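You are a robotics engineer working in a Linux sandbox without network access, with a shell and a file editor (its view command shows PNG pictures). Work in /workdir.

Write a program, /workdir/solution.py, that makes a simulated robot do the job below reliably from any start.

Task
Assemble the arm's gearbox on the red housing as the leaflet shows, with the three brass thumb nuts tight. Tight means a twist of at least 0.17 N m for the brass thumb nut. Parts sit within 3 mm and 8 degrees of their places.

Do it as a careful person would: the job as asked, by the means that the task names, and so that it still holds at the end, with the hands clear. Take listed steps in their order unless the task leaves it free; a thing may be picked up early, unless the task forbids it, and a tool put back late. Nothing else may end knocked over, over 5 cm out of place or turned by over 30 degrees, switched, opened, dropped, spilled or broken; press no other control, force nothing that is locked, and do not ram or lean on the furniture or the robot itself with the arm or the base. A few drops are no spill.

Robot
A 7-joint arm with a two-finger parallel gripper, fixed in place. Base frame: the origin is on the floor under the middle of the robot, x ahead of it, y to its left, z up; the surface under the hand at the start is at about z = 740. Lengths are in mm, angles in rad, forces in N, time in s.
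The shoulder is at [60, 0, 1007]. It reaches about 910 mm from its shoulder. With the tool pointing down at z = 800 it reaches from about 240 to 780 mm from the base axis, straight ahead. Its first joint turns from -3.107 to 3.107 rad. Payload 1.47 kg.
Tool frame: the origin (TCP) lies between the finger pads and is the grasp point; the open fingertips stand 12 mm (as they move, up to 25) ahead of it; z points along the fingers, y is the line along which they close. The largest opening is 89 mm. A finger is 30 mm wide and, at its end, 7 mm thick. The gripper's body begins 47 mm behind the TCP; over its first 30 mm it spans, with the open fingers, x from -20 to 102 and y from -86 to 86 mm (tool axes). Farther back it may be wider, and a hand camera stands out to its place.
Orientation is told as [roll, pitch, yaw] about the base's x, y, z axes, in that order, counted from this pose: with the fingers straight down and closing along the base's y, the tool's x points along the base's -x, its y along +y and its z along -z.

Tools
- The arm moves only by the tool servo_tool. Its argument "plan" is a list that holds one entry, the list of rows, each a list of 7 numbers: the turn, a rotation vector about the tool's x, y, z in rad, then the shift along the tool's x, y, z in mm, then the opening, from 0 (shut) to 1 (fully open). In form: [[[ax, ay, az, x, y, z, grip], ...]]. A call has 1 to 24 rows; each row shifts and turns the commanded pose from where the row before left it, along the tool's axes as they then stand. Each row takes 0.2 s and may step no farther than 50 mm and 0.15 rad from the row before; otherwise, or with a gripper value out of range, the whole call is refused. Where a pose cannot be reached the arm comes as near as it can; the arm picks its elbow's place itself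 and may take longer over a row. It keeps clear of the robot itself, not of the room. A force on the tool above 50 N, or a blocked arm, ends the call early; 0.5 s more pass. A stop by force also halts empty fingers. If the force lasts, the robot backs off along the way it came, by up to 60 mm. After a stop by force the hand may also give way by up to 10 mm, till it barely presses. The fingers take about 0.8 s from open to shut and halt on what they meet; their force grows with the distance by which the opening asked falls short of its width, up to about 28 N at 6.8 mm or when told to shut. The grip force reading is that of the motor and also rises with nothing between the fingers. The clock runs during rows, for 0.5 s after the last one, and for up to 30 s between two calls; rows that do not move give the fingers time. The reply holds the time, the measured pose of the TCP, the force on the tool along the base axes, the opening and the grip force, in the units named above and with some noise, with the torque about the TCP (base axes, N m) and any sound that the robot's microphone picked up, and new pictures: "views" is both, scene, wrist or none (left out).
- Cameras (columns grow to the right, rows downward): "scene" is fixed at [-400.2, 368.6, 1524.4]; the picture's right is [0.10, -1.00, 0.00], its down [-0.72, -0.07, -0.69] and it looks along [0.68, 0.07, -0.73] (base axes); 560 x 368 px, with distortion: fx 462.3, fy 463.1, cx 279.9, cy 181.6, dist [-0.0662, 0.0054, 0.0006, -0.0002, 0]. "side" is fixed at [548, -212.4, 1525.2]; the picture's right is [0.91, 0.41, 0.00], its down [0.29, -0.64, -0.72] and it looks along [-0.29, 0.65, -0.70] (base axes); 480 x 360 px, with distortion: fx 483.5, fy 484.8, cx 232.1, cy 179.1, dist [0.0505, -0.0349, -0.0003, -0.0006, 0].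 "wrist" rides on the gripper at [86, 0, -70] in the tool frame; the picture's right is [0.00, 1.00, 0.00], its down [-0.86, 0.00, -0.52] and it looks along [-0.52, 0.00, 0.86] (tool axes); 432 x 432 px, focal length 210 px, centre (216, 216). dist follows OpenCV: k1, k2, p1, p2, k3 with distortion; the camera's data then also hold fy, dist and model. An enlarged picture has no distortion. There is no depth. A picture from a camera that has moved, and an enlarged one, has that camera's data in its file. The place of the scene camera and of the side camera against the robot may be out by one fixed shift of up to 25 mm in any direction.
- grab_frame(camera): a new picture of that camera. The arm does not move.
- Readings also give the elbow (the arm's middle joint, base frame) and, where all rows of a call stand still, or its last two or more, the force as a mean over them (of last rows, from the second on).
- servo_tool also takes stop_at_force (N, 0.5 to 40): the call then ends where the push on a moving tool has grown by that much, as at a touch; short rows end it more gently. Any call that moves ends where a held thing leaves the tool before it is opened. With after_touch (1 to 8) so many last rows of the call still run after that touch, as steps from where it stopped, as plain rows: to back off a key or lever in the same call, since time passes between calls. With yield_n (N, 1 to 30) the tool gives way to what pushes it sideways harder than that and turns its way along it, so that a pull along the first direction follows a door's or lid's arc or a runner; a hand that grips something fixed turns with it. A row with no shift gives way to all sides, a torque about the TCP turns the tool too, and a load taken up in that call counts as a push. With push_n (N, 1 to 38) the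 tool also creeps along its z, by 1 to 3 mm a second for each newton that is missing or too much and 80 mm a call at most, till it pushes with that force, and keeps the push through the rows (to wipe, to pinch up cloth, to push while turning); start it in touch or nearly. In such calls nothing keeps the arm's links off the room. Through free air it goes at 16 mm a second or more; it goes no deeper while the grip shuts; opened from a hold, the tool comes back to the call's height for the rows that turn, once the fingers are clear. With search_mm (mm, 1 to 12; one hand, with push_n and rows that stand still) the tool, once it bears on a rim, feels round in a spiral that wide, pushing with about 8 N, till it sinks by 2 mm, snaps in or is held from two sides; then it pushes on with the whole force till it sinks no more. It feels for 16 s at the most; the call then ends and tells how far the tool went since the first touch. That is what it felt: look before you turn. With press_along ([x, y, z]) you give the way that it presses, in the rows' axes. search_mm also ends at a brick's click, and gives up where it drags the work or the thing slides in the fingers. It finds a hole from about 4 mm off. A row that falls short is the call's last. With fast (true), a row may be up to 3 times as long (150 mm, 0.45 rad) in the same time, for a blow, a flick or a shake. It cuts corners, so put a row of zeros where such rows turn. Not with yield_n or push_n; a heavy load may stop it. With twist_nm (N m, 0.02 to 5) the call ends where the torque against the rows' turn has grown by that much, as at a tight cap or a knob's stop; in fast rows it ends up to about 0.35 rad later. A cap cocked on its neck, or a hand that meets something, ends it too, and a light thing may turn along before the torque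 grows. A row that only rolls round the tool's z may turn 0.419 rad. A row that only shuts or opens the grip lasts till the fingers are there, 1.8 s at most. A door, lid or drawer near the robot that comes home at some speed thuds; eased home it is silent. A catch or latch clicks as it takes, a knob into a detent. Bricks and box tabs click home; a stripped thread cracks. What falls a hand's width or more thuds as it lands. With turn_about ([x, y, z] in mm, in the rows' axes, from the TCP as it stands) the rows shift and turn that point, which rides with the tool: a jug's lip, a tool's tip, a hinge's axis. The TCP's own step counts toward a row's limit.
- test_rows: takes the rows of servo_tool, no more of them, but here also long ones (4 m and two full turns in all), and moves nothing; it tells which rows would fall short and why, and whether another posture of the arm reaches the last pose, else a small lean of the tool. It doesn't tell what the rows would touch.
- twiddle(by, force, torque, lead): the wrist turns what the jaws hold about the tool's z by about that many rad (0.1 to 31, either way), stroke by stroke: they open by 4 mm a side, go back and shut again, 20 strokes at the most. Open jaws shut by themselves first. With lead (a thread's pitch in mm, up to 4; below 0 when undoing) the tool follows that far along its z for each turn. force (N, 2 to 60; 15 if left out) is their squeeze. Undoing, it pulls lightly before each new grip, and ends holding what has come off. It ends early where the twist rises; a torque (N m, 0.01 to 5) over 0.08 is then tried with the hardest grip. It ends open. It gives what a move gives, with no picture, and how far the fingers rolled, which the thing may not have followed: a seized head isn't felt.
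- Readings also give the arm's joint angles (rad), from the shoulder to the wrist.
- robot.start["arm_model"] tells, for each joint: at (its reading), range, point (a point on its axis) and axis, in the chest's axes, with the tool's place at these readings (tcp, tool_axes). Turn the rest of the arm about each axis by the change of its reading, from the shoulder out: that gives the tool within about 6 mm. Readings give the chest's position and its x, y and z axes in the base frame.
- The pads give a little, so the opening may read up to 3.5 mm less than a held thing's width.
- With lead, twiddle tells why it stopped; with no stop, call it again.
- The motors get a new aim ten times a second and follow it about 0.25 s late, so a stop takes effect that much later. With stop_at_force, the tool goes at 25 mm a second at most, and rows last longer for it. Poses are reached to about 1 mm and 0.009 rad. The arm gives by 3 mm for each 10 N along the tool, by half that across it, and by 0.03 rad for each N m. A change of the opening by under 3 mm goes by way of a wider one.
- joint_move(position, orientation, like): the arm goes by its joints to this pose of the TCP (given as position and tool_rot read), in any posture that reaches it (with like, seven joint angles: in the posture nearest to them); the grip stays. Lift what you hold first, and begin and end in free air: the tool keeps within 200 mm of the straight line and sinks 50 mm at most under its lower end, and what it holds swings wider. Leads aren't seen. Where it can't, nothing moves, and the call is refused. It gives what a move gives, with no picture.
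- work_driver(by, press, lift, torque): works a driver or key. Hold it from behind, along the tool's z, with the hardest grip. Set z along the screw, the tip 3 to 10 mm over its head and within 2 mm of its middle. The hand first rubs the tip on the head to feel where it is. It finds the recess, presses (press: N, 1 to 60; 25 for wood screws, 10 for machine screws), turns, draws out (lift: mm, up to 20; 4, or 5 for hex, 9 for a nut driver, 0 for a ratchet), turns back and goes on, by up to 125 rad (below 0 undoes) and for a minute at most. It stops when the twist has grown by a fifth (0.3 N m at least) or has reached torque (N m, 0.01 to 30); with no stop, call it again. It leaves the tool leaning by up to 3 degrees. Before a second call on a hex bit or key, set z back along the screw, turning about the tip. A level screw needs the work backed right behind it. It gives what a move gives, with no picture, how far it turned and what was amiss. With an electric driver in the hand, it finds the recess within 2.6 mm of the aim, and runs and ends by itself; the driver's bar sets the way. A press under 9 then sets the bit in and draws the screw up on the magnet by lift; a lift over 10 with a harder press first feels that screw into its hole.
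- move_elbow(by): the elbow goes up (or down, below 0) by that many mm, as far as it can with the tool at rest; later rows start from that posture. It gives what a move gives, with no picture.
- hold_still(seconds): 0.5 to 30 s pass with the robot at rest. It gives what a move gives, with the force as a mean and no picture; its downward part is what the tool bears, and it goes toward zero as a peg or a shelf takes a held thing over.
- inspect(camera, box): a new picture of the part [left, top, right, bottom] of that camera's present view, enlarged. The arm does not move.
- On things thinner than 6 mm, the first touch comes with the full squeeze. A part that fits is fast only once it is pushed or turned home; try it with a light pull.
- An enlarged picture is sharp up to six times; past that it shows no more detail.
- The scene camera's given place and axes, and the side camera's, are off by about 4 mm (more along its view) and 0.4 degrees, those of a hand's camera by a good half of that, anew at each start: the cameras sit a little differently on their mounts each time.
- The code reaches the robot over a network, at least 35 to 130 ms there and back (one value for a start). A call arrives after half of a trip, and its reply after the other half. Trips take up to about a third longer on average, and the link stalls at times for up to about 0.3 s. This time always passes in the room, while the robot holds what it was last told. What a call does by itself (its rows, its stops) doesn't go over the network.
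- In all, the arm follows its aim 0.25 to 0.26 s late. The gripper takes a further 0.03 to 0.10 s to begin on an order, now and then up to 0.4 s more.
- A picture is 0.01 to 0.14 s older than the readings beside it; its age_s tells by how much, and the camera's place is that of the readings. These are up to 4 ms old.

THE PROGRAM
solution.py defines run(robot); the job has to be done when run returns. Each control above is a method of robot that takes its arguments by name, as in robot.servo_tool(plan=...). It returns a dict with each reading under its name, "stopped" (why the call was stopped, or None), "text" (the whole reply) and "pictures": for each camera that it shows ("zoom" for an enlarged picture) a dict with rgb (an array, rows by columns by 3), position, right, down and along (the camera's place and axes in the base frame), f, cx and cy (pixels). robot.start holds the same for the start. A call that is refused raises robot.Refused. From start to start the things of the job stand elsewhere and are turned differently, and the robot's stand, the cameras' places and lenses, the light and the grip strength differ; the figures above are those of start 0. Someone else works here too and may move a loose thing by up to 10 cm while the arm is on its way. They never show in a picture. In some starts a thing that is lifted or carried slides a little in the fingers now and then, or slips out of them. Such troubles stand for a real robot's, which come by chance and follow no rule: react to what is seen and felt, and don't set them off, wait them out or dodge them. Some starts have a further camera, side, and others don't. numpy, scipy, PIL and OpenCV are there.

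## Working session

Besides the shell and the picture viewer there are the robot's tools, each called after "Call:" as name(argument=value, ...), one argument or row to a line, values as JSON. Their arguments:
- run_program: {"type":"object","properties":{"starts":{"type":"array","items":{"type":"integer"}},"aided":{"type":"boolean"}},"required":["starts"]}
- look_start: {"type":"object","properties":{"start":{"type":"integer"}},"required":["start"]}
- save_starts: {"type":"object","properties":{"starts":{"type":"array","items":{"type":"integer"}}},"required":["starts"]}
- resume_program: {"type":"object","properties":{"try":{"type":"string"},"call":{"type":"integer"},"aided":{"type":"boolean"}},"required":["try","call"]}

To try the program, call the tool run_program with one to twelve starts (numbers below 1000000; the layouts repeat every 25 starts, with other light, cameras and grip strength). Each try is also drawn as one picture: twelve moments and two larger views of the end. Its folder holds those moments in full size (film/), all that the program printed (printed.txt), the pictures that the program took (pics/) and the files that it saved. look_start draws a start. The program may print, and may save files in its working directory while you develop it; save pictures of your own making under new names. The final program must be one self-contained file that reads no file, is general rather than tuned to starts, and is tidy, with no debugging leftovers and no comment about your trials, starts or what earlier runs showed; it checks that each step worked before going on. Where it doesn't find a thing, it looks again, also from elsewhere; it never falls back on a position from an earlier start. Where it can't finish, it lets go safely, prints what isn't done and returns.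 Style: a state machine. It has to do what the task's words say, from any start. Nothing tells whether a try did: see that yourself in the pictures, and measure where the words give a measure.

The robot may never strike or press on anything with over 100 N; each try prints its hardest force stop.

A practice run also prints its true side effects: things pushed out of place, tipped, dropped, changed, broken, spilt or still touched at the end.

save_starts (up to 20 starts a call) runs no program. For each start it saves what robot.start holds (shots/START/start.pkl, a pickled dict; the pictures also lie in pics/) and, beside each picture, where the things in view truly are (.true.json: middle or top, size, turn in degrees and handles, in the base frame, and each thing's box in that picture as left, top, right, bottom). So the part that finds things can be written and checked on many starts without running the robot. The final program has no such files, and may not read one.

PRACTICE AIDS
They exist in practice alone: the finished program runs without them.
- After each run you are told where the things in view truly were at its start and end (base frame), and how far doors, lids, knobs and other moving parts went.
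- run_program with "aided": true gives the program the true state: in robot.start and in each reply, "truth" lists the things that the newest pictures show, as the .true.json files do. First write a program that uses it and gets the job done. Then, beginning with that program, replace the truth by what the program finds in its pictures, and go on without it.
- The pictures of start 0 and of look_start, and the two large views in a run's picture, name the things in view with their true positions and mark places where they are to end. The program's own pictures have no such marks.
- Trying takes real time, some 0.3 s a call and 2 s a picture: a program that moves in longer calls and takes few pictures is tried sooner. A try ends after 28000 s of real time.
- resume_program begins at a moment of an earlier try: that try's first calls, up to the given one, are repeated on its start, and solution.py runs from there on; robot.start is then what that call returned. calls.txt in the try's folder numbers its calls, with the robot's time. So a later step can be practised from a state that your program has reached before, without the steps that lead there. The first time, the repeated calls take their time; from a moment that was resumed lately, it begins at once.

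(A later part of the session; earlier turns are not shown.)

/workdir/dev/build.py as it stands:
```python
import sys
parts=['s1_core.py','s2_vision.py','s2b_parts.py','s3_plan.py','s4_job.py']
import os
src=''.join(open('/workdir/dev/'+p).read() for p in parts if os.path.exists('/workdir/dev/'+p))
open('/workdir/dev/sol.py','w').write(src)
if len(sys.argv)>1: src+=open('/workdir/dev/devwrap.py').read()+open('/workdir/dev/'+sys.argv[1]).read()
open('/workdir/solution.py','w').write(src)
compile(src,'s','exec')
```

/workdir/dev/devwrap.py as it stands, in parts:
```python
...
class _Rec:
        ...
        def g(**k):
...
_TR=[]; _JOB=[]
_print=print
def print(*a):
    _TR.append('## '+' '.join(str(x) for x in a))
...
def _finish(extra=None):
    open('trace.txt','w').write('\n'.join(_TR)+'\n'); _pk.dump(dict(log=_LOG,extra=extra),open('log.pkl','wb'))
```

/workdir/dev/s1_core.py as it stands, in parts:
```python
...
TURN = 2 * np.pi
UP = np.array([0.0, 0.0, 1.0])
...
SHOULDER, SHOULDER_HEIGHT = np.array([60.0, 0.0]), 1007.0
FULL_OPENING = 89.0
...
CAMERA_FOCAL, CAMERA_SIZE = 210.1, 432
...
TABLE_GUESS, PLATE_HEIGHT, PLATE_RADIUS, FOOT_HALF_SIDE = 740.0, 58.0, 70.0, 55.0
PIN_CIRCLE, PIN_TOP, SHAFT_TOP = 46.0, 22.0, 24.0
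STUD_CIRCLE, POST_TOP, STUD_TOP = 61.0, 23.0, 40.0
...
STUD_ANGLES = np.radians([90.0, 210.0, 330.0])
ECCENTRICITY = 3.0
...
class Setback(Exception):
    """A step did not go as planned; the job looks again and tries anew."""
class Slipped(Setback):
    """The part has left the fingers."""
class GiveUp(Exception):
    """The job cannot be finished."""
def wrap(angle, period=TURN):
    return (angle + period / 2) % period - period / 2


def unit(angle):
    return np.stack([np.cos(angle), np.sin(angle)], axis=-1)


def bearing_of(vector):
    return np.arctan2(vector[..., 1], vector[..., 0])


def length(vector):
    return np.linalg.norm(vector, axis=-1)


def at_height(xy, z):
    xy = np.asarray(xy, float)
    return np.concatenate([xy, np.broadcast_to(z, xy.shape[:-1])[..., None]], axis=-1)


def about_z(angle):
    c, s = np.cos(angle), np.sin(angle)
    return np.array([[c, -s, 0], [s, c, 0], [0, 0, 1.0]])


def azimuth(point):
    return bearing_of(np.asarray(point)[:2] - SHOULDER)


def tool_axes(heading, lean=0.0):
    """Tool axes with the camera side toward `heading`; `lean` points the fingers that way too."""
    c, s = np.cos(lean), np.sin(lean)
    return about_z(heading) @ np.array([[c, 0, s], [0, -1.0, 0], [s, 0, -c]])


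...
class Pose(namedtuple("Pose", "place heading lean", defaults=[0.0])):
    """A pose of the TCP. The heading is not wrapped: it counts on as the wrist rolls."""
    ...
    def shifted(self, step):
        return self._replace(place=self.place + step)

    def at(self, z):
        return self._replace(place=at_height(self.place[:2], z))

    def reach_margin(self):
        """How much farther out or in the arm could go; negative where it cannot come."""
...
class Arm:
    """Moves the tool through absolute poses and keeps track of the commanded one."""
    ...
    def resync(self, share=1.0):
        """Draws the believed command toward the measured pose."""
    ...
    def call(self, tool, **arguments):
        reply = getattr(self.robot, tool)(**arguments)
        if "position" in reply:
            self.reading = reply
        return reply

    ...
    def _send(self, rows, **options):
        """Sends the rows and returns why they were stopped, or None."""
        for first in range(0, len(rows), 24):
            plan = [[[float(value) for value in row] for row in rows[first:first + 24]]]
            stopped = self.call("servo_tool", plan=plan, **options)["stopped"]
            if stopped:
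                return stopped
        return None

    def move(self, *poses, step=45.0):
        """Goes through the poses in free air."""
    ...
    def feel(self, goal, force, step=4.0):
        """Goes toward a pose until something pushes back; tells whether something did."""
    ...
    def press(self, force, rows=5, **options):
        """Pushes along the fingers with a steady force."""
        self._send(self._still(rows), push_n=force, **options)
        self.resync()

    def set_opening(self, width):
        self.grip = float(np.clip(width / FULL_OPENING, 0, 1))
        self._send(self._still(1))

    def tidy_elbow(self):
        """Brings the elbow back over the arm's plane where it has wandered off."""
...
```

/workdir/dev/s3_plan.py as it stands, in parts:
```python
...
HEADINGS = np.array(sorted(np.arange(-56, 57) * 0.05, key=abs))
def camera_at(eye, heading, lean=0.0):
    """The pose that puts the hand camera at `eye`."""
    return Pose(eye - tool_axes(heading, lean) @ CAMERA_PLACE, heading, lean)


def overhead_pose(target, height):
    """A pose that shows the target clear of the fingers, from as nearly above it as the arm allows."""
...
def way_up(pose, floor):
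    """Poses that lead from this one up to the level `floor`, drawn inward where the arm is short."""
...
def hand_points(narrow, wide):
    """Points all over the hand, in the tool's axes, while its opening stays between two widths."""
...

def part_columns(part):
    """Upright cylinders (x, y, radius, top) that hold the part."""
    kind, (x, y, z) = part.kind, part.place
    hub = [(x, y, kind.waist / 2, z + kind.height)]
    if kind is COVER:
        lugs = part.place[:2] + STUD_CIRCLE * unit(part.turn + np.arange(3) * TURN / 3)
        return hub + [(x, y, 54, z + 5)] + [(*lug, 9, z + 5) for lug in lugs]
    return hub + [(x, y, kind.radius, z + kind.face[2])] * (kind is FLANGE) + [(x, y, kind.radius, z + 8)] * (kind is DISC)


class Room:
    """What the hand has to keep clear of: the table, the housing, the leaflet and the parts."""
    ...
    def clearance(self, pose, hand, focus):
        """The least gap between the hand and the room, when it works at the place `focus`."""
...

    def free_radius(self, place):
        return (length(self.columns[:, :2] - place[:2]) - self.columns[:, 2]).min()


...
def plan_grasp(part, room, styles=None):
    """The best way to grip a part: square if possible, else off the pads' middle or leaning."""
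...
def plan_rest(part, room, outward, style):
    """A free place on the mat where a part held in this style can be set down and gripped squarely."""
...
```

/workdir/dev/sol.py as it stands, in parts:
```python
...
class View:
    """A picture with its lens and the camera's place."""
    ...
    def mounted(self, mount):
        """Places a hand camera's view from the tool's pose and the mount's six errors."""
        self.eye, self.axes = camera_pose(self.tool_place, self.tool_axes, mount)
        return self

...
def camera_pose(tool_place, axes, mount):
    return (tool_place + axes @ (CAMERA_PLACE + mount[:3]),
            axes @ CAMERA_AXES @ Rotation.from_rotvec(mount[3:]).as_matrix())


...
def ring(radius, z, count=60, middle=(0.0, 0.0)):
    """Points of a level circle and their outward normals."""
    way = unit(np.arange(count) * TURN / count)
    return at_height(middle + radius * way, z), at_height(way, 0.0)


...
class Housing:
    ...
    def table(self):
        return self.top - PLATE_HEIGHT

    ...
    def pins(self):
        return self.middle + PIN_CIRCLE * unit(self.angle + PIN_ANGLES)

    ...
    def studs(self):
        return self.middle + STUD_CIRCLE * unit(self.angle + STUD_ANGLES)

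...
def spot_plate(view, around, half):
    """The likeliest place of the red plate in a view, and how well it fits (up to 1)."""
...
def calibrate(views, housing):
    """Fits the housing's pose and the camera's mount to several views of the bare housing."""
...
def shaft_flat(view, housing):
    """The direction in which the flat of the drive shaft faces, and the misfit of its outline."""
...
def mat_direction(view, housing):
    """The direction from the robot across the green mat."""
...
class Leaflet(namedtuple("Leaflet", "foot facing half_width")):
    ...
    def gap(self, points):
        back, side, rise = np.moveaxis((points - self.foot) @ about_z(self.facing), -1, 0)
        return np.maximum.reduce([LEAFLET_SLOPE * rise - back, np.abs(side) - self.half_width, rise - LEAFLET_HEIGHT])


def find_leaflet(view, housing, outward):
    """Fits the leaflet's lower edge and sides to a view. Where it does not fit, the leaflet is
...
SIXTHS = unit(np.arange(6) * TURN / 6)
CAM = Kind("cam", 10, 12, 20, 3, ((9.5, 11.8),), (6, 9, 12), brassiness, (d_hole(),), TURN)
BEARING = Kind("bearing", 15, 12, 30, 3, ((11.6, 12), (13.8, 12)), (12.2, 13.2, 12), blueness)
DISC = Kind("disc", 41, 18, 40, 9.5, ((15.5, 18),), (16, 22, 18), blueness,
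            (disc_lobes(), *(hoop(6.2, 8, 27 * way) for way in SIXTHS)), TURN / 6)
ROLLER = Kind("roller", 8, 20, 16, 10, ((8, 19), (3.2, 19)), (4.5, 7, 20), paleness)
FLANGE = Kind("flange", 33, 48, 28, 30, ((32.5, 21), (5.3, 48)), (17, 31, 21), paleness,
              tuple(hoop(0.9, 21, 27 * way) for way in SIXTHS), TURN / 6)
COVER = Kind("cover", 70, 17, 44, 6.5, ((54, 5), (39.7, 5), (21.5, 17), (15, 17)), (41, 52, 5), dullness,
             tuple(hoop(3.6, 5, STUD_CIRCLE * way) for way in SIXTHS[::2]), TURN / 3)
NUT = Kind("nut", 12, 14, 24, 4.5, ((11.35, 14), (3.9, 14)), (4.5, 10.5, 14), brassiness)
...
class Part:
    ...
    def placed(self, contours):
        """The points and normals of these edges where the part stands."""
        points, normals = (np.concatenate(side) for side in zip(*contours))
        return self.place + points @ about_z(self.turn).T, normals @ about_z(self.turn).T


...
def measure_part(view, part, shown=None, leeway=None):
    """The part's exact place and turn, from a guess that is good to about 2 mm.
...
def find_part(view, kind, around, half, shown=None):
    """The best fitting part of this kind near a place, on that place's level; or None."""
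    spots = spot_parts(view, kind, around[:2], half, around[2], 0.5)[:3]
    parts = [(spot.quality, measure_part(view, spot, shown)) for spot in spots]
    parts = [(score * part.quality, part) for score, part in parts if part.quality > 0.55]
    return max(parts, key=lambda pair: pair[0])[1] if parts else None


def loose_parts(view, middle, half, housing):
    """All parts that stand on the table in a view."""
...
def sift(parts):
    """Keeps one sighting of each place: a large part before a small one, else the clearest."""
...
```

```bash
cd /workdir/dev && python3 - <<'E'
s=open('s1_core.py').read()
s=s.replace('''            if stopped:
                return stopped
        return None
''','''            if stopped and "left the tool" in stopped:
                self.resync()
                raise Slipped("it slipped out of the fingers")
            if stopped:
                return stopped
        return None
''')
open('s1_core.py','w').write(s)
s=open('s3_plan.py').read()
s=s.replace('''    def free_radius(self, place):''','''    def headroom(self, pose, load):
        """The lowest level of the TCP, over this pose's place, at which the load's points pass everything."""
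        points = pose.place * [1, 1, 0] + load @ pose.axes.T
        columns = self.columns[length(self.columns[:, :2] - pose.place[:2]) < 200 + self.columns[:, 2]]
        over = length(points[:, None, :2] - columns[:, :2]) < columns[:, 2] + 7
        level = max(pose.place[2], np.where(over, columns[:, 3] + 5 - points[:, 2:], 0).max(initial=0))
        while self.leaflet.gap(points + level * UP).min() < 4:
            level += 10
        return level

    def route(self, start, goal, load, cruise):
        """Poses that lead from start to goal at the level `cruise`, and higher only where they must."""
        span = length(goal.place[:2] - start.place[:2])
        shares = np.linspace(0, 1, 3 + int(max(span / 7, abs(goal.heading - start.heading) / 0.1)))
        turned = np.clip(shares * max(span, 1.0) / max(span - 130, 0.4 * span, 1.0), 0, 1)
        line = [Pose(at_height((start.place + s * (goal.place - start.place))[:2], cruise),
                     start.heading + t * (goal.heading - start.heading), start.lean) for s, t in zip(shares, turned)]
        needs = [self.headroom(pose, load) for pose in line]
        way, level = [], start.place[2]
        for k, pose in enumerate(line[:-1]):
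            if needs[k + 1] > level + 0.5:
                way += [pose.at(level)] * (k > 0)
                level = max(needs[k:k + 9])
                way.append(pose.at(level))
            elif turned[k] == 1 > turned[k - 1]:
                way.append(pose.at(level))
        return way + [goal.at(max(level, goal.place[2]))] + [goal] * bool(level > goal.place[2] + 0.5)

    def free_radius(self, place):''')
s=s.replace('''def part_columns(part):''','''def underside(part):
    """Points under a part, as far out as it reaches."""
    radii = np.linspace(part.kind.radius, 0, 2 + int(part.kind.radius / 7))
    if part.kind is COVER:
        return part.placed([ring(radius, 0.0, 48) for radius in radii if radius < 57]
                           + [ring(9, 0.0, 8, STUD_CIRCLE * way) for way in SIXTHS[::2]])[0]
    return part.placed([ring(radius, 0.0, 8 + int(radius)) for radius in radii])[0]


def part_columns(part):''')
open('s3_plan.py','w').write(s)
E
cat > s4_job.py <<'E'


# ---------------------------------------------------------------- the job

@dataclass
class Step:
    """A part to be fitted. Heights are those of its underside over the red plate."""
    kind: Kind
    number: int
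    entry: float   # where it first meets what it goes onto
    seat: float    # where it rests in the end


STEPS = [Step(CAM, 0, SHAFT_TOP, 0.0), Step(BEARING, 0, 12.0, 0.0), Step(DISC, 0, 12.0, 0.0),
         *(Step(ROLLER, k, PIN_TOP, 0.0) for k in range(7)),
         Step(FLANGE, 0, 9.0, 2.0), Step(COVER, 0, STUD_TOP, POST_TOP),
         *(Step(NUT, k, 34.0, POST_TOP + 5) for k in range(3))]
CARRY_HEIGHT = 26.0


class Job:
    """The state machine. Each state is a method that returns the next state."""

    def __init__(self, robot):
        self.arm = Arm(robot)
        self.mount = np.zeros(6)
        self.housing = None
        self.loose = []      # parts seen on the table
        self.fitted = []     # the parts in their seats, one for each step that is done
        self.part = None     # the part being worked on
        self.held = None     # that part in the tool's axes, while it is in the fingers
        self.setbacks = 0

    def advance(self, state):
        try:
            return state()
        except Slipped as trouble:
            print(f"{self.step.kind.name}: {trouble}")
            self.held = None
            self.setbacks += 1
            return self.look_for_lost
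        except Setback as trouble:
            print(f"{self.step.kind.name}: {trouble}")
            self.setbacks += 1
            if self.setbacks > 4:
                raise GiveUp(str(trouble))
            return self.back_off

    # ---- helpers

    @property
    def step(self):
        return STEPS[len(self.fitted)]

    @property
    def room(self):
        return Room(self.housing, self.leaflet, [part for part in self.loose if part is not self.part] + self.fitted)

    def snap(self, target=None, half=None):
        """A picture of the hand camera: all of it, or enlarged round a target."""
        arm = self.arm
        if target is None:
            picture = arm.call("grab_frame", camera="wrist")["pictures"]["wrist"]
        else:
            eye, axes = camera_pose(arm.place, arm.axes, self.mount)
            corners = (target + ring(half, 0.0, 16)[0] - eye) @ axes
            pixels = CAMERA_SIZE / 2 + CAMERA_FOCAL * corners[:, :2] / np.maximum(corners[:, 2:], 1.0)
            side = int(np.clip(np.ptp(pixels, axis=0).max(), 72, CAMERA_SIZE))
            left, top = np.clip((pixels.min(axis=0) + pixels.max(axis=0) - side) / 2, 0, CAMERA_SIZE - side)
            box = [int(left), int(top), int(left) + side, int(top) + side]
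            picture = arm.call("inspect", camera="wrist", box=box)["pictures"]["zoom"]
        return View(picture, arm.place, arm.axes).mounted(self.mount)

    def travel(self, goal):
        """Takes the empty hand to a pose, by a way that passes over the gearbox."""
        arm, floor = self.arm, self.housing.top + 85
        way_down = way_up(goal, floor)[::-1] + [goal]
        arm.move(*way_up(arm.pose, floor), way_down[0])
        arm.tidy_elbow()
        if way_down[1:]:
            arm.move(*way_down[1:])

    def convey(self, goal):
        """Carries the held part to a pose, slowly and no higher than it has to go."""
        arm, held = self.arm, self.held
        pose = arm.pose
        part = self.in_world(held)
        load = np.concatenate([hand_points(held.kind.waist, held.kind.waist), (underside(part) - arm.place) @ arm.axes])
        cruise = self.housing.table + CARRY_HEIGHT - (pose.axes @ held.place)[2]
        arm.move(*self.room.route(pose, goal, load, cruise), step=25)

    def in_world(self, held):
        arm = self.arm
        return Part(held.kind, arm.place + arm.axes @ held.place, held.turn + bearing_of(arm.axes[:, 0]))

    def look_down(self, kind, place):
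        """A close picture of a place from nearly straight above."""
        eye = at_height(place[:2], max(self.housing.table + 232, place[2] + 170))
        heading = azimuth(place)
        away = place[:2] - self.housing.middle
        if PLATE_RADIUS < length(away) < 95 + kind.radius:
            eye[:2] += 25 * away / length(away)
        eye[:2] += max(0.0, kind.radius - 35) * unit(heading)
        pose = camera_at(eye, heading)
        self.travel(pose if pose.reach_margin() > 0 else overhead_pose(place, 240))
        return self.snap(place + kind.face[2] * UP, kind.radius + 14)

    def look_around(self, place):
        """The parts that stand on the table round a place."""
        spot = at_height(place[:2], self.housing.table)
        self.travel(overhead_pose(spot, 290))
        return loose_parts(self.snap(spot, 150), spot[:2], 170, self.housing)

    def clear_of_fingers(self, view):
        """A test for the points that the fingers do not hide from the hand camera."""
        width = self.arm.width

        def shown(points):
            shares = np.linspace(0, 0.6, 25)[:, None, None]
            x, y, z = np.moveaxis((points + shares * (view.eye - points) - view.tool_place) @ view.tool_axes, -1, 0)
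            return ~((np.abs(x) < 17) & (z < 26) & (np.abs(np.abs(y) - width / 2 - 8) < 9)).any(axis=0)
        return shown

    def note(self, parts):
        """Enters new sightings in the list of loose parts."""
        for part in sift(parts):
            self.loose = [other for other in self.loose
                          if length(other.place - part.place) > 0.7 * (part.kind.radius + other.kind.radius)] + [part]

    def missing(self, kind):
        """How many parts of a kind are neither fitted nor known to stand on the table."""
        return sum(step.kind is kind for step in STEPS) - sum(part.kind is kind for part in self.loose + self.fitted)

    # ---- finding things

    def find_housing(self):
        arm = self.arm
        views = [View(picture) for picture in arm.robot.start["pictures"].values()]
        guesses = sorted((spot_plate(view, SHOULDER + [200, 0], 750) for view in views), key=lambda g: -g[1])
        places = [place for place, score in guesses if score > 0.2]
        places += [SHOULDER + 520 * unit(angle) for angle in (0.5, 0.0, 1.0, -0.5, 1.5, -1.0, -1.5)]
        for place in places:
            for _ in range(2):
                arm.move(overhead_pose(at_height(place, TABLE_GUESS), 400))
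                view = self.snap()
                seen, score = spot_plate(view, place, 400)
                if score < 0.4:
                    break
                if score > 0.7 and length(seen - place) < 80:
                    self.housing = Housing(seen, TABLE_GUESS + PLATE_HEIGHT)
                    self.outward = mat_direction(view, self.housing)
                    return self.measure_housing
                place = seen
        raise GiveUp("the red housing was not found")

    def measure_housing(self):
        arm, middle = self.arm, at_height(self.housing.middle, self.housing.top)
        views = []
        for turn, lean, back, height in ((0.0, 0.3, 0, 190), (1.0, 0.0, 70, 170), (2.0, -0.15, 70, 170),
                                         (0.7, 0.0, 10, 250), (-0.8, 0.3, -20, 180), (-2.0, 0.0, 50, 165),
                                         (-1.0, 0.0, 0, 165)):
            heading = azimuth(middle) + turn
            pose = camera_at(middle + at_height(back * unit(heading), height), heading, lean)
            if pose.reach_margin() > 0:
                arm.move(pose)
                views.append(self.snap(middle, 85))
        self.housing, self.mount = calibrate(views, self.housing)
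        shaft = at_height(self.housing.middle, self.housing.top + SHAFT_TOP)
        self.flat, _ = shaft_flat(self.snap(shaft, 10), self.housing)
        return self.measure_leaflet

    def measure_leaflet(self):
        self.travel(overhead_pose(at_height(self.housing.middle + 130 * unit(self.outward), self.housing.table), 420))
        self.leaflet = find_leaflet(self.snap(), self.housing, self.outward)
        return self.survey

    def survey(self):
        spots = np.array([(-100, -290), (100, -290), (100, -100), (100, 100), (100, 290), (-100, 290), (-100, 100), (-100, -100)])
        places = self.housing.middle + spots @ about_z(self.outward)[:2, :2].T
        self.loose = sift([part for place in places for part in self.look_around(place)])
        if not any(part.kind is self.step.kind for part in self.loose):
            raise GiveUp("not found")
        return self.choose

    def choose(self):
        if len(self.fitted) == len(STEPS):
            return self.park
        parts = [part for part in self.loose if part.kind is self.step.kind]
        if not parts:
            return self.survey
        seat = self.seat_of(self.step)
        self.part = min(parts, key=lambda part: length(part.place - seat.place) - 200 * min(part.quality, 0.7))
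        return self.locate

    def locate(self):
        guess = self.part
        self.arm.set_opening(guess.kind.waist + 16)
        part = find_part(self.look_down(guess.kind, guess.place), guess.kind, guess.place, 8)
        self.loose.remove(guess)
        if part is None:
            print(f"{guess.kind.name}: it is not where it was")
            self.note(self.look_around(guess.place))
            return self.choose
        self.part = part
        self.loose.append(part)
        return self.grip

    def look_for_lost(self):
        arm, kind = self.arm, self.step.kind
        where = arm.place
        arm.move(*way_up(arm.pose, self.housing.top + 85), arm.pose.at(max(arm.place[2], self.housing.top + 85)))
        arm.set_opening(FULL_OPENING)
        self.note(self.look_around(where))
        if self.missing(kind) > 0:
            raise GiveUp("lost")
        return self.choose

    def back_off(self):
        arm = self.arm
        if self.held:
            raise GiveUp("held")
        arm.set_opening(self.step.kind.waist + 12)
        arm.move(arm.pose.shifted(40 * UP))
        return self.choose

    # ---- handling a part

    def grip(self):
        arm, part, kind = self.arm, self.part, self.part.kind
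        self.grasp = grasp = plan_grasp(part, self.room)
        if grasp is None:
            raise GiveUp("no grasp")
        if abs(arm.width - grasp.opening) > 3:
            arm.set_opening(grasp.opening)
        self.travel(grasp.pose.shifted((kind.height - kind.tips + 20) * UP))
        view = self.snap(part.top, kind.radius + 14)
        seen = measure_part(view, part, self.clear_of_fingers(view), 0.1)
        print("hover", kind.name, grasp, seen.place - part.place, seen.quality)
        if seen.quality < 0.4 or length(seen.place - part.place) > 1.5:
            return self.locate
        if arm.feel(grasp.pose, 8):
            raise Setback("the fingers met something on the way down")
        arm.set_opening(0)
        if abs(arm.width - kind.waist + 1) > 3.5:
            raise Setback("the fingers did not close on the part")
        self.loose.remove(part)
        offset = (part.place - arm.place) @ arm.axes * [1, 0, 1]
        self.held = Part(kind, offset, part.turn - bearing_of(arm.axes[:, 0]))
        self.first_seen = self.see_held()
        away = part.place[:2] - self.housing.middle
        slide = max(0.0, PLATE_RADIUS + kind.radius + 9 - length(away)) * at_height(away / length(away), 0.0)
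        arm.move(*[arm.pose.shifted(4 * UP)] * bool(slide.any()), arm.pose.shifted(CARRY_HEIGHT * UP + slide), step=15)
        return self.carry if grasp.square else self.rest

    def see_held(self):
        """The held part as the camera shows it, in the tool's axes, if it is still at its height there."""
        arm, held = self.arm, self.held
        guess = self.in_world(held)
        view = self.snap(guess.top, held.kind.radius + 10)
        seen = measure_part(view, guess, self.clear_of_fingers(view), 0.15)
        seen = Part(held.kind, (seen.place - arm.place) @ arm.axes, held.turn + seen.turn - guess.turn, seen.quality)
        print("held", seen.place - held.place, np.degrees(seen.turn - held.turn).round(1), round(seen.quality, 2), arm.width)
        return seen

    def rest(self):
        arm, held = self.arm, self.held
        resting, grasp = plan_rest(self.part, self.room, self.outward, (self.grasp.pose.lean, self.grasp.aside))
        goal = grasp.pose._replace(place=resting.place - grasp.pose.axes @ held.place)
        self.convey(goal.shifted(8 * UP))
        self.see_held()
        arm.feel(goal.shifted(-2 * UP), 4, step=2)
        arm.set_opening(grasp.opening)
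        resting.turn = goal.heading + held.turn
        self.held, self.part = None, resting
        self.loose.append(resting)
        return self.locate

    def seat_of(self, step):
        """The part of this step as it is to sit."""
        housing, kind = self.housing, step.kind
        place, turn = housing.middle, 0.0
        if kind is CAM:
            place, turn = housing.middle + ECCENTRICITY * unit(self.flat), self.flat
        elif kind in (BEARING, DISC):
            place = self.fitted[0].place[:2]
            turn = housing.angle - wrap(bearing_of(place - housing.middle) - housing.angle) / 6 + TURN / 12
        elif kind is ROLLER:
            place = housing.pins[step.number]
        elif kind is FLANGE:
            turn = self.fitted[2].turn
        elif kind is COVER:
            turn = housing.angle + STUD_ANGLES[0]
        else:
            place = housing.studs[step.number]
        return Part(kind, at_height(place, housing.top + step.seat), turn)

    def carry(self):
        arm, held, step = self.arm, self.held, self.step
        self.seat = seat = self.seat_of(step)
        ahead, now = azimuth(seat.place), arm.pose.heading
        turns = HEADINGS
        if held.kind.period:
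            turns = wrap(seat.turn - held.turn - ahead + np.arange(0, TURN - 0.1, held.kind.period))
        poses = [Pose(seat.place - tool_axes(ahead + turn) @ held.place, ahead + turn) for turn in turns]
        room, hand = self.room, hand_points(held.kind.waist, held.kind.waist + 8)
        room.columns = room.columns[room.columns[:, 3] > seat.place[2] + held.kind.tips]
        self.goal = max(poses, key=lambda pose: min(room.clearance(pose, hand, seat.place), 5)
                        - 0.3 * abs(pose.heading - ahead) - 0.2 * abs(pose.heading - now))
        self.convey(self.goal.shifted((step.entry - step.seat + 4) * UP).at(
            self.room.headroom(self.goal, (underside(self.in_world(held)) - arm.place) @ arm.axes)))
        self.see_held()
        return self.insert

    def height(self):
        """Of the held part's underside over the red plate."""
        return self.in_world(self.held).place[2] - self.housing.top

    def insert(self):
        arm, step = self.arm, self.step
        touched = arm.feel(self.goal.shifted(-3 * UP), 10, step=3)
        print("insert", step.kind.name, touched, round(self.height(), 1), arm.force, (arm.place - self.goal.place)[:2])
        depth = step.entry if step.kind is NUT else step.seat
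        if self.height() > depth + 2:
            arm.press(15, search_mm=4)
            print("search", round(self.height(), 1), arm.force, arm.reading["text"].split("\n")[-1])
        if self.height() > depth + 2:
            raise GiveUp("stuck")
        return self.tighten if step.kind is NUT else self.release

    def tighten(self):
        arm = self.arm
        for _ in range(6):
            reply = arm.call("twiddle", by=31, force=20, torque=0.25, lead=1.0)
            print("twiddle", round(self.height(), 1), reply["stopped"], reply.get("fingers rolled"))
            arm.resync()
            if reply["stopped"]:
                break
        return self.release

    def release(self):
        arm, seat = self.arm, self.seat
        arm.set_opening(seat.kind.waist + 8)
        self.held = None
        arm.move(arm.pose.at(self.housing.top + 90), step=20)
        view = self.snap(seat.top, seat.kind.radius + 14)
        seen = measure_part(view, seat, self.clear_of_fingers(view), 0.1)
        print("seated", (seen.place - seat.place) @ arm.axes, np.degrees(seen.turn - seat.turn).round(1), round(seen.quality, 2))
        if seat.kind in (CAM, DISC):
            seen = measure_part(self.look_down(seat.kind, seat.place), seat, None, 0.1)
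            print("above", seen.place - seat.place, np.degrees(seen.turn - seat.turn).round(1), round(seen.quality, 2))
            seat = seen
        self.fitted.append(seat)
        self.setbacks = 0
        return self.choose

    def park(self):
        self.arm.move(self.arm.pose.shifted(100 * UP))
E
cat > d2.py <<'E'
def run(robot):
    rec=_Rec(robot); job=Job(rec); _JOB.append(job); ex={}
    state=job.find_housing
    try:
        while state:
            rec.tag=state.__name__+' '+(job.step.kind.name if len(job.fitted)<len(STEPS) else '')
            _TR.append('==== '+rec.tag)
            if state.__name__=='tighten' and _FAST: state=job.release
            if state.__name__=='look_for_lost': _print('slip',rec.tag,job.arm.place.round(),'housing dist',length(job.arm.place[:2]-job.housing.middle).round())
            state=job.advance(state)
    except Exception as e: print(rec.tag,_tb.format_exc()[-600:]); _print('FAIL',rec.tag,repr(e))
    finally:
        h=job.housing; ex.update(middle=h.middle,top=h.top,angle=h.angle,mount=job.mount,outward=job.outward,flat=job.flat)
        _finish(ex)
_FAST=True
E
python3 build.py d2.py
```

```text
(no output)
```

Call:
run_program(
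  starts=[25,26,29,30],
  aided=true,
)

```text
start 25: the program ran to its end; ended at 522 s after 289 calls; force stops 0; side effects: none; picture: runs/010_start25/film.png
truly, at the start (base frame, mm): brass cam middle [407.0, 456.0, 746.0], turned 179.0 degrees; ball bearing middle [218.0, 809.0, 746.0], turned -153.0 degrees; lobed disc middle [201.0, 387.0, 749.0], turned -58.0 degrees; roller middle [285.0, 325.0, 750.0], turned 87.0 degrees; roller middle [110.0, 562.0, 750.0], turned -140.0 degrees; roller middle [2.0, 534.0, 750.0], turned 69.0 degrees; roller middle [107.0, 491.0, 750.0], turned 129.0 degrees; roller middle [96.0, 388.0, 750.0], turned 36.0 degrees; roller middle [196.0, 662.0, 750.0], turned -154.0 degrees; roller middle [26.0, 596.0, 750.0], turned -93.0 degrees; output flange middle [337.0, 199.0, 764.0], turned -99.0 degrees; spoked cover middle [561.0, 309.0, 748.0], turned 66.0 degrees; brass thumb nut middle [287.0, 572.0, 747.0], turned 127.0 degrees; brass thumb nut middle [128.0, 652.0, 747.0], turned -21.0 degrees; brass thumb nut middle [188.0, 595.0, 747.0], turned 5.0 degrees
truly, at the end (base frame, mm): brass cam middle [269.0, 478.0, 804.0], turned -45.0 degrees; ball bearing middle [269.0, 478.0, 804.0], turned -104.0 degrees; lobed disc middle [269.0, 478.0, 807.0], turned 14.0 degrees; roller middle [300.0, 447.0, 808.0], turned 148.0 degrees; roller middle [292.0, 518.0, 808.0], turned 149.0 degrees; roller middle [229.0, 455.0, 808.0], turned 37.0 degrees; roller middle [224.0, 494.0, 808.0], turned -147.0 degrees; roller middle [252.0, 523.0, 808.0], turned 33.0 degrees; roller middle [313.0, 485.0, 808.0], turned 161.0 degrees; roller middle [262.0, 434.0, 808.0], turned -45.0 degrees; output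 flange middle [267.0, 479.0, 824.0], turned -106.0 degrees; spoked cover middle [259.0, 482.0, 829.0], turned 75.0 degrees; brass thumb nut middle [287.0, 572.0, 747.0], turned 127.0 degrees; brass thumb nut middle [128.0, 652.0, 747.0], turned -21.0 degrees; brass thumb nut middle [188.0, 595.0, 747.0], turned 5.0 degrees; teal mailer left inner wall middle [477.0, 143.0, 741.0], turned to -0.0 degrees (shut 90.0, open 0.0)
truly, parts that move: teal mailer left inner wall turns from 90 (shut) to 0 (open) degrees: -0 at the start, -0 to -0 on the way, -0 at the end; teal mailer left lid wing turns from 90 (shut) to 0 (open) degrees: 0 at the start, 0 to 0 on the way, 0 at the end
FAIL survey cover GiveUp('not found')

start 26: the program ran to its end; ended at 548 s after 339 calls; force stops 0; side effects: none; picture: runs/010_start26/film.png
truly, at the start (base frame, mm): brass cam middle [527.0, 94.0, 746.0], turned -106.0 degrees; ball bearing middle [503.0, 168.0, 746.0], turned -97.0 degrees; lobed disc middle [534.0, -128.0, 749.0], turned 85.0 degrees; roller middle [480.0, 216.0, 750.0], turned 68.0 degrees; roller middle [685.0, 28.0, 750.0], turned 34.0 degrees; roller middle [402.0, -41.0, 750.0], turned 155.0 degrees; roller middle [652.0, 66.0, 750.0], turned 161.0 degrees; roller middle [630.0, 255.0, 750.0], turned 97.0 degrees; roller middle [510.0, 55.0, 750.0], turned -101.0 degrees; roller middle [710.0, 90.0, 750.0], turned -151.0 degrees; output flange middle [434.0, -233.0, 764.0], turned 166.0 degrees; spoked cover middle [683.0, -171.0, 748.0], turned -176.0 degrees; brass thumb nut middle [496.0, -10.0, 747.0], turned 11.0 degrees; brass thumb nut middle [571.0, 275.0, 747.0], turned 18.0 degrees; brass thumb nut middle [604.0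, 209.0, 747.0], turned 76.0 degrees
truly, at the end (base frame, mm): brass cam middle [578.0, -3.0, 804.0], turned -92.0 degrees; ball bearing middle [577.0, -2.0, 804.0], turned -84.0 degrees; lobed disc middle [577.0, -3.0, 807.0], turned 92.0 degrees; roller middle [533.0, 10.0, 808.0], turned 44.0 degrees; roller middle [614.0, -29.0, 808.0], turned 20.0 degrees; roller middle [558.0, 41.0, 808.0], turned 115.0 degrees; roller middle [542.0, -28.0, 808.0], turned 145.0 degrees; roller middle [578.0, -46.0, 808.0], turned 45.0 degrees; roller middle [598.0, 42.0, 808.0], turned -156.0 degrees; output flange middle [578.0, 0.0, 824.0], turned -149.0 degrees; spoked cover middle [574.0, -7.0, 829.0], turned 150.0 degrees; brass thumb nut middle [639.0, 0.0, 839.0], turned 0.0 degrees; brass thumb nut middle [548.0, -53.0, 839.0], turned -29.0 degrees; brass thumb nut middle [547.0, 53.0, 839.0], turned 74.0 degrees; leaflet middle [885.0, -32.0, 873.0], turned -91.0 degrees; teal mailer left inner wall middle [489.0, -386.0, 741.0], turned to -0.0 degrees (shut 90.0, open 0.0)
truly, parts that move: teal mailer left inner wall turns from 90 (shut) to 0 (open) degrees: -0 at the start, -0 to -0 on the way, -0 at the end
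slip look_for_lost nut [577. 128. 799.] housing dist 128.0

start 29: the program ran to its end; ended at 309 s after 188 calls; force stops 0; side effects: none; picture: runs/010_start29/film.png
truly, at the start (base frame, mm): brass cam middle [145.0, 445.0, 746.0], turned -61.0 degrees; ball bearing middle [318.0, 389.0, 746.0], turned 8.0 degrees; lobed disc middle [194.0, 297.0, 749.0], turned 100.0 degrees; roller middle [348.0, 330.0, 750.0], turned 19.0 degrees; roller middle [111.0, 569.0, 750.0], turned -145.0 degrees; roller middle [102.0, 484.0, 750.0], turned 145.0 degrees; roller middle [283.0, 615.0, 750.0], turned -93.0 degrees; roller middle [175.0, 476.0, 750.0], turned -142.0 degrees; roller middle [229.0, 757.0, 750.0], turned -173.0 degrees; roller middle [90.0, 436.0, 750.0], turned -152.0 degrees; output flange middle [468.0, 269.0, 764.0], turned 140.0 degrees; spoked cover middle [434.0, 453.0, 748.0], turned -94.0 degrees; brass thumb nut middle [91.0, 655.0, 747.0], turned 37.0 degrees; brass thumb nut middle [226.0, 556.0, 747.0], turned 137.0 degrees; brass thumb nut middle [319.0, 553.0, 747.0], turned -65.0 degrees; teal mailer left inner wall middle [477.0, 143.0, 741.0], turned to -0.0 degrees (shut 90.0, open 0.0)
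truly, at the end (base frame, mm): brass cam middle [270.0, 477.0, 804.0], turned -45.0 degrees; ball bearing middle [270.0, 478.0, 804.0], turned 117.0 degrees; lobed disc middle [270.0, 478.0, 807.0], turned 136.0 degrees; roller middle [300.0, 447.0, 808.0], turned -91.0 degrees; roller middle [252.0, 523.0, 808.0], turned -157.0 degrees; roller middle [158.0, 512.0, 748.0], turned 34.0 degrees; roller middle [313.0, 485.0, 808.0], turned -138.0 degrees; roller middle [292.0, 518.0, 808.0], turned -121.0 degrees; roller middle [229.0, 757.0, 750.0], turned -173.0 degrees; roller middle [90.0, 436.0, 750.0], turned -152.0 degrees; output flange middle [468.0, 269.0, 764.0], turned 140.0 degrees; spoked cover middle [434.0, 453.0, 748.0], turned -94.0 degrees; brass thumb nut middle [91.0, 655.0, 747.0], turned 37.0 degrees; brass thumb nut middle [226.0, 556.0, 747.0], turned 137.0 degrees; brass thumb nut middle [319.0, 553.0, 747.0], turned -65.0 degrees; leaflet middle [466.0, 739.0, 873.0], turned -39.0 degrees
truly, parts that move: teal mailer left inner wall turns from 90 (shut) to 0 (open) degrees: -0 at the start, -0 to -0 on the way, -0 at the end
slip look_for_lost cam [146. 446. 794.] housing dist 126.0
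slip look_for_lost roller [182. 490. 879.] housing dist 86.0
FAIL look_for_lost roller GiveUp('lost')

start 30: the program ran to its end; ended at 613 s after 391 calls; force stops 0; side effects: none; picture: runs/010_start30/film.png
truly, at the start (base frame, mm): brass cam middle [528.0, 618.0, 746.0], turned -120.0 degrees; ball bearing middle [352.0, 764.0, 746.0], turned 115.0 degrees; lobed disc middle [358.0, 389.0, 749.0], turned -81.0 degrees; roller middle [596.0, 411.0, 750.0], turned 39.0 degrees; roller middle [275.0, 557.0, 750.0], turned -78.0 degrees; roller middle [266.0, 673.0, 750.0], turned -33.0 degrees; roller middle [560.0, 463.0, 750.0], turned -174.0 degrees; roller middle [388.0, 637.0, 750.0], turned 121.0 degrees; roller middle [288.0, 437.0, 750.0], turned -151.0 degrees; roller middle [365.0, 558.0, 750.0], turned -44.0 degrees; output flange middle [561.0, 264.0, 764.0], turned 48.0 degrees; spoked cover middle [675.0, 345.0, 748.0], turned -47.0 degrees; brass thumb nut middle [186.0, 574.0, 747.0], turned 131.0 degrees; brass thumb nut middle [235.0, 753.0, 747.0], turned 93.0 degrees; brass thumb nut middle [434.0, 748.0, 747.0], turned -57.0 degrees
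truly, at the end (base frame, mm): brass cam middle [447.0, 513.0, 804.0], turned -44.0 degrees; ball bearing middle [447.0, 513.0, 804.0], turned 112.0 degrees; lobed disc middle [447.0, 513.0, 807.0], turned -165.0 degrees; roller middle [405.0, 491.0, 808.0], turned 67.0 degrees; roller middle [429.0, 558.0, 808.0], turned -68.0 degrees; roller middle [439.0, 469.0, 808.0], turned 17.0 degrees; roller middle [477.0, 482.0, 808.0], turned 102.0 degrees; roller middle [468.0, 554.0, 808.0], turned 67.0 degrees; roller middle [401.0, 530.0, 808.0], turned 144.0 degrees; roller middle [490.0, 520.0, 808.0], turned -165.0 degrees; output flange middle [444.0, 515.0, 824.0], turned 74.0 degrees; spoked cover middle [450.0, 521.0, 829.0], turned -45.0 degrees; brass thumb nut middle [385.0, 531.0, 839.0], turned 116.0 degrees; brass thumb nut middle [460.0, 456.0, 839.0], turned 72.0 degrees; brass thumb nut middle [487.0, 558.0, 839.0], turned -60.0 degrees; leaflet middle [706.0, 709.0, 873.0], turned -53.0 degrees
truly, parts that move: teal mailer left inner wall turns from 90 (shut) to 0 (open) degrees: -0 at the start, -0 to -0 on the way, -0 at the end
slip look_for_lost bearing [312. 492. 792.] housing dist 134.0
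```

```bash
cd /workdir/runs; grep -n -A22 '==== carry cover' 010_start25/trace.txt | cut -c1-300; grep -c '==== locate' 010_start25/trace.txt;  grep '^## \(above\|seated\)' 010_start*/trace.txt | awk '{print}' | cut -c10-80 | grep -B1 above; grep -h -B3 "left the tool" 010_start*/trace.txt | cut -c1-260
```

```text
411:==== carry cover
412-264 459.3 servo 24  p[344.5, 438.5, 869.8] r[-0.005, 0.002, -2.444] F[-0.5, 0.2, -1.6] T[0.0, 0.03, 0.0] w43.5/22.1 j3=0.721 j7=0.504 
413-265 461.7 servo 9  p[268.2, 481.4, 883.5] r[-0.005, 0.002, -2.444] F[0.1, -0.2, -1.9] T[-0.01, -0.02, -0.04] w43.5/22.1 j3=0.759 j7=0.672 
414-266 inspect {'camera': 'wrist', 'box': [66, 76, 375, 385]} carry cover
415-## held [ 0.02 -0.57  0.  ] -0.1 0.78 43.5
416-==== insert cover
417-267 464.5 servo 14 {'stop_at_force': 10} p[269.4, 481.7, 865.7] r[-0.002, 0.002, -2.447] F[-0.4, -0.2, -2.0] T[-0.01, -0.01, -0.05] w43.5/21.7 j3=0.737 j7=0.695 stopped in row 10: the force on the tool changed by as much as was asked; the commanded pose now lies on the row's line, as far along a
418-## insert cover True 38.4 [-0.4 -0.2 -2. ] [0.4  0.84]
419-268 482.8 servo 5 {'push_n': 15, 'search_mm': 4} p[267.3, 480.4, 849.3] r[0.007, -0.037, -2.52] F[5.7, -7.4, 10.4] T[-0.02, 0.02, -0.06] w43.0/21.0 j3=0.689 j7=0.761 mean force: [-0.14, -0.46, 6.59] | the tool went since the first touch: [-2.2, -1.4, -0.2]
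420-## search 22.1 [ 5.7 -7.4 10.4] chest axes: [[1.0, 0.0, 0.0], [0.0, 1.0, 0.0003], [0.0, -0.0003, 1.0]]
421-==== release cover
422-269 484.7 servo 1  p[267.3, 480.3, 849.2] r[0.007, -0.037, -2.52] F[0.4, 0.2, 0.0] T[0.01, -0.02, -0.01] w52.1/0.1 j3=0.689 j7=0.761 mean force: [-0.12, -0.12, -0.04]
423-270 486.3 servo 5  p[261.8, 482.0, 882.3] r[-0.005, -0.044, -2.514] F[0.3, 0.0, -0.1] T[-0.03, 0.0, -0.03] w52.1/0.1 j3=0.724 j7=0.721 
424-## cover: the hand ended 8 mm from its aim
425-==== back_off cover
426-271 487.4 servo 1  p[261.8, 481.9, 882.2] r[-0.005, -0.044, -2.514] F[0.5, 0.1, -0.2] T[0.0, -0.01, -0.02] w55.8/0.0 j3=0.724 j7=0.721 mean force: [-0.04, 0.09, -0.07]
427-272 488.9 servo 4  p[262.6, 482.3, 924.0] r[0.002, -0.042, -2.513] F[-0.1, 0.2, 0.8] T[0.0, 0.0, 0.0] w55.8/0.1 j3=0.742 j7=0.695 
428-==== choose cover
429-==== survey cover
430-273 491.7 servo 11  p[353.5, 174.3, 941.1] r[0.0, 0.302, -2.602] F[0.1, -0.8, 0.8] T[0.03, -0.01, -0.01] w55.8/0.1 j3=0.244 j7=-0.183 
431-274 inspect {'camera': 'wrist', 'box': [102, 30, 333, 261]} survey cover
432-275 496.1 servo 8  p[495.7, 315.9, 937.7] r[-0.002, 0.302, -2.519] F[0.2, -0.3, -0.7] T[-0.01, -0.03, -0.02] w55.8/0.1 j3=0.403 j7=0.04 
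433-276 inspect {'camera': 'wrist', 'box': [102, 31, 334, 263]} survey cover
15
25/trace.txt:## seated [-0.9  -0.04  0.  ] -1.5 0.7
25/trace.txt:## above [0.04 0.01 0.  ] -2.1 0.84
--
25/trace.txt:## seated [0.03 0.5  0.  ] -0.9 0.92
25/trace.txt:## above [-0.11  1.05  0.  ] -0.8 0.99
--
26/trace.txt:## seated [0.34 0.37 0.  ] 10.5 0.71
26/trace.txt:## above [-0.42  0.56  0.  ] -1.6 0.83
--
26/trace.txt:## seated [-0.74  0.38 -0.  ] 0.1 0.88
26/trace.txt:## above [-0.54  0.12  0.  ] 0.1 0.97
--
29/trace.txt:## seated [-0.62  0.26  0.  ] -2.4 0.64
29/trace.txt:## above [-0.31 -0.08  0.  ] -1.3 0.91
--
29/trace.txt:## seated [-0.65  2.11 -0.  ] 0.1 0.88
29/trace.txt:## above [1.46 0.13 0.  ] 0.1 0.99
--
30/trace.txt:## seated [-0.44 -0.1   0.  ] 1.5 0.73
30/trace.txt:## above [0.01 0.08 0.  ] 2.6 0.83
--
30/trace.txt:## seated [-0.39 -1.27 -0.  ] -0.6 0.87
30/trace.txt:## above [0.43 1.07 0.  ] -0.6 0.98
## held [-0.53 -0.05  0.  ] 0.0 0.97 23.6
299 481.4 servo 5  p[604.8, 208.7, 795.3] r[0.003, -0.002, -2.772] F[0.6, 0.2, -0.4] T[-0.05, 0.01, 0.0] w23.6/27.7 j3=-0.094 j7=-0.044 
==== carry nut
300 484.0 servo 24  p[577.2, 128.3, 799.0] r[0.0, 0.01, -3.028] F[0.6, 0.5, 1.8] T[-0.05, 0.06, -0.03] w0.0/22.6 j3=-0.199 j7=0.044 stopped in row 10: the held thing left the tool; the commanded pose is now the measured one
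--
## held [-0.53  0.5   0.  ] -0.3 1.0 20.1
46 83.0 servo 5  p[146.1, 446.1, 793.7] r[-0.002, -0.002, -2.059] F[0.6, -0.1, -0.4] T[-0.02, 0.01, -0.02] w0.1/23.1 j3=0.283 j7=0.384 
==== carry cam
47 83.8 servo 24  p[146.0, 446.1, 793.6] r[-0.002, -0.002, -2.059] F[-0.1, -0.1, 0.4] T[0.03, 0.01, -0.01] w0.1/22.8 j3=0.283 j7=0.384 stopped in row 1: the held thing left the tool; the commanded pose is now the measured one
--
182 295.9 servo 5  p[101.3, 484.2, 799.0] r[-0.002, 0.002, -1.651] F[0.0, -0.4, 0.6] T[-0.01, -0.02, -0.05] w16.0/27.8 j3=0.4 j7=0.141 
==== carry roller
183 301.4 servo 24  p[173.3, 489.4, 879.7] r[0.002, 0.003, 3.089] F[0.8, -0.1, -0.4] T[-0.02, 0.01, 0.02] w9.9/1.7 j3=0.106 j7=1.421 heard: thud
184 302.5 servo 6  p[182.0, 489.9, 878.7] r[0.002, 0.003, 3.088] F[0.9, -1.2, -0.1] T[0.02, 0.06, 0.0] w0.1/22.8 j3=0.103 j7=1.407 stopped in row 3: the held thing left the tool; the commanded pose is now the measured one
--
## held [-0.45 -0.15 -0.  ] 0.0 0.93 29.5
95 167.8 servo 5  p[311.7, 491.7, 792.3] r[-0.004, 0.003, -2.142] F[0.3, -0.4, 0.2] T[-0.01, 0.01, -0.02] w0.1/18.4 j3=0.319 j7=0.25 
==== carry bearing
96 168.8 servo 23  p[311.7, 491.7, 792.1] r[-0.004, 0.003, -2.143] F[0.4, 0.0, 0.3] T[0.01, 0.0, -0.02] w0.1/18.4 j3=0.319 j7=0.251 stopped in row 1: the held thing left the tool; the commanded pose is now the measured one
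```

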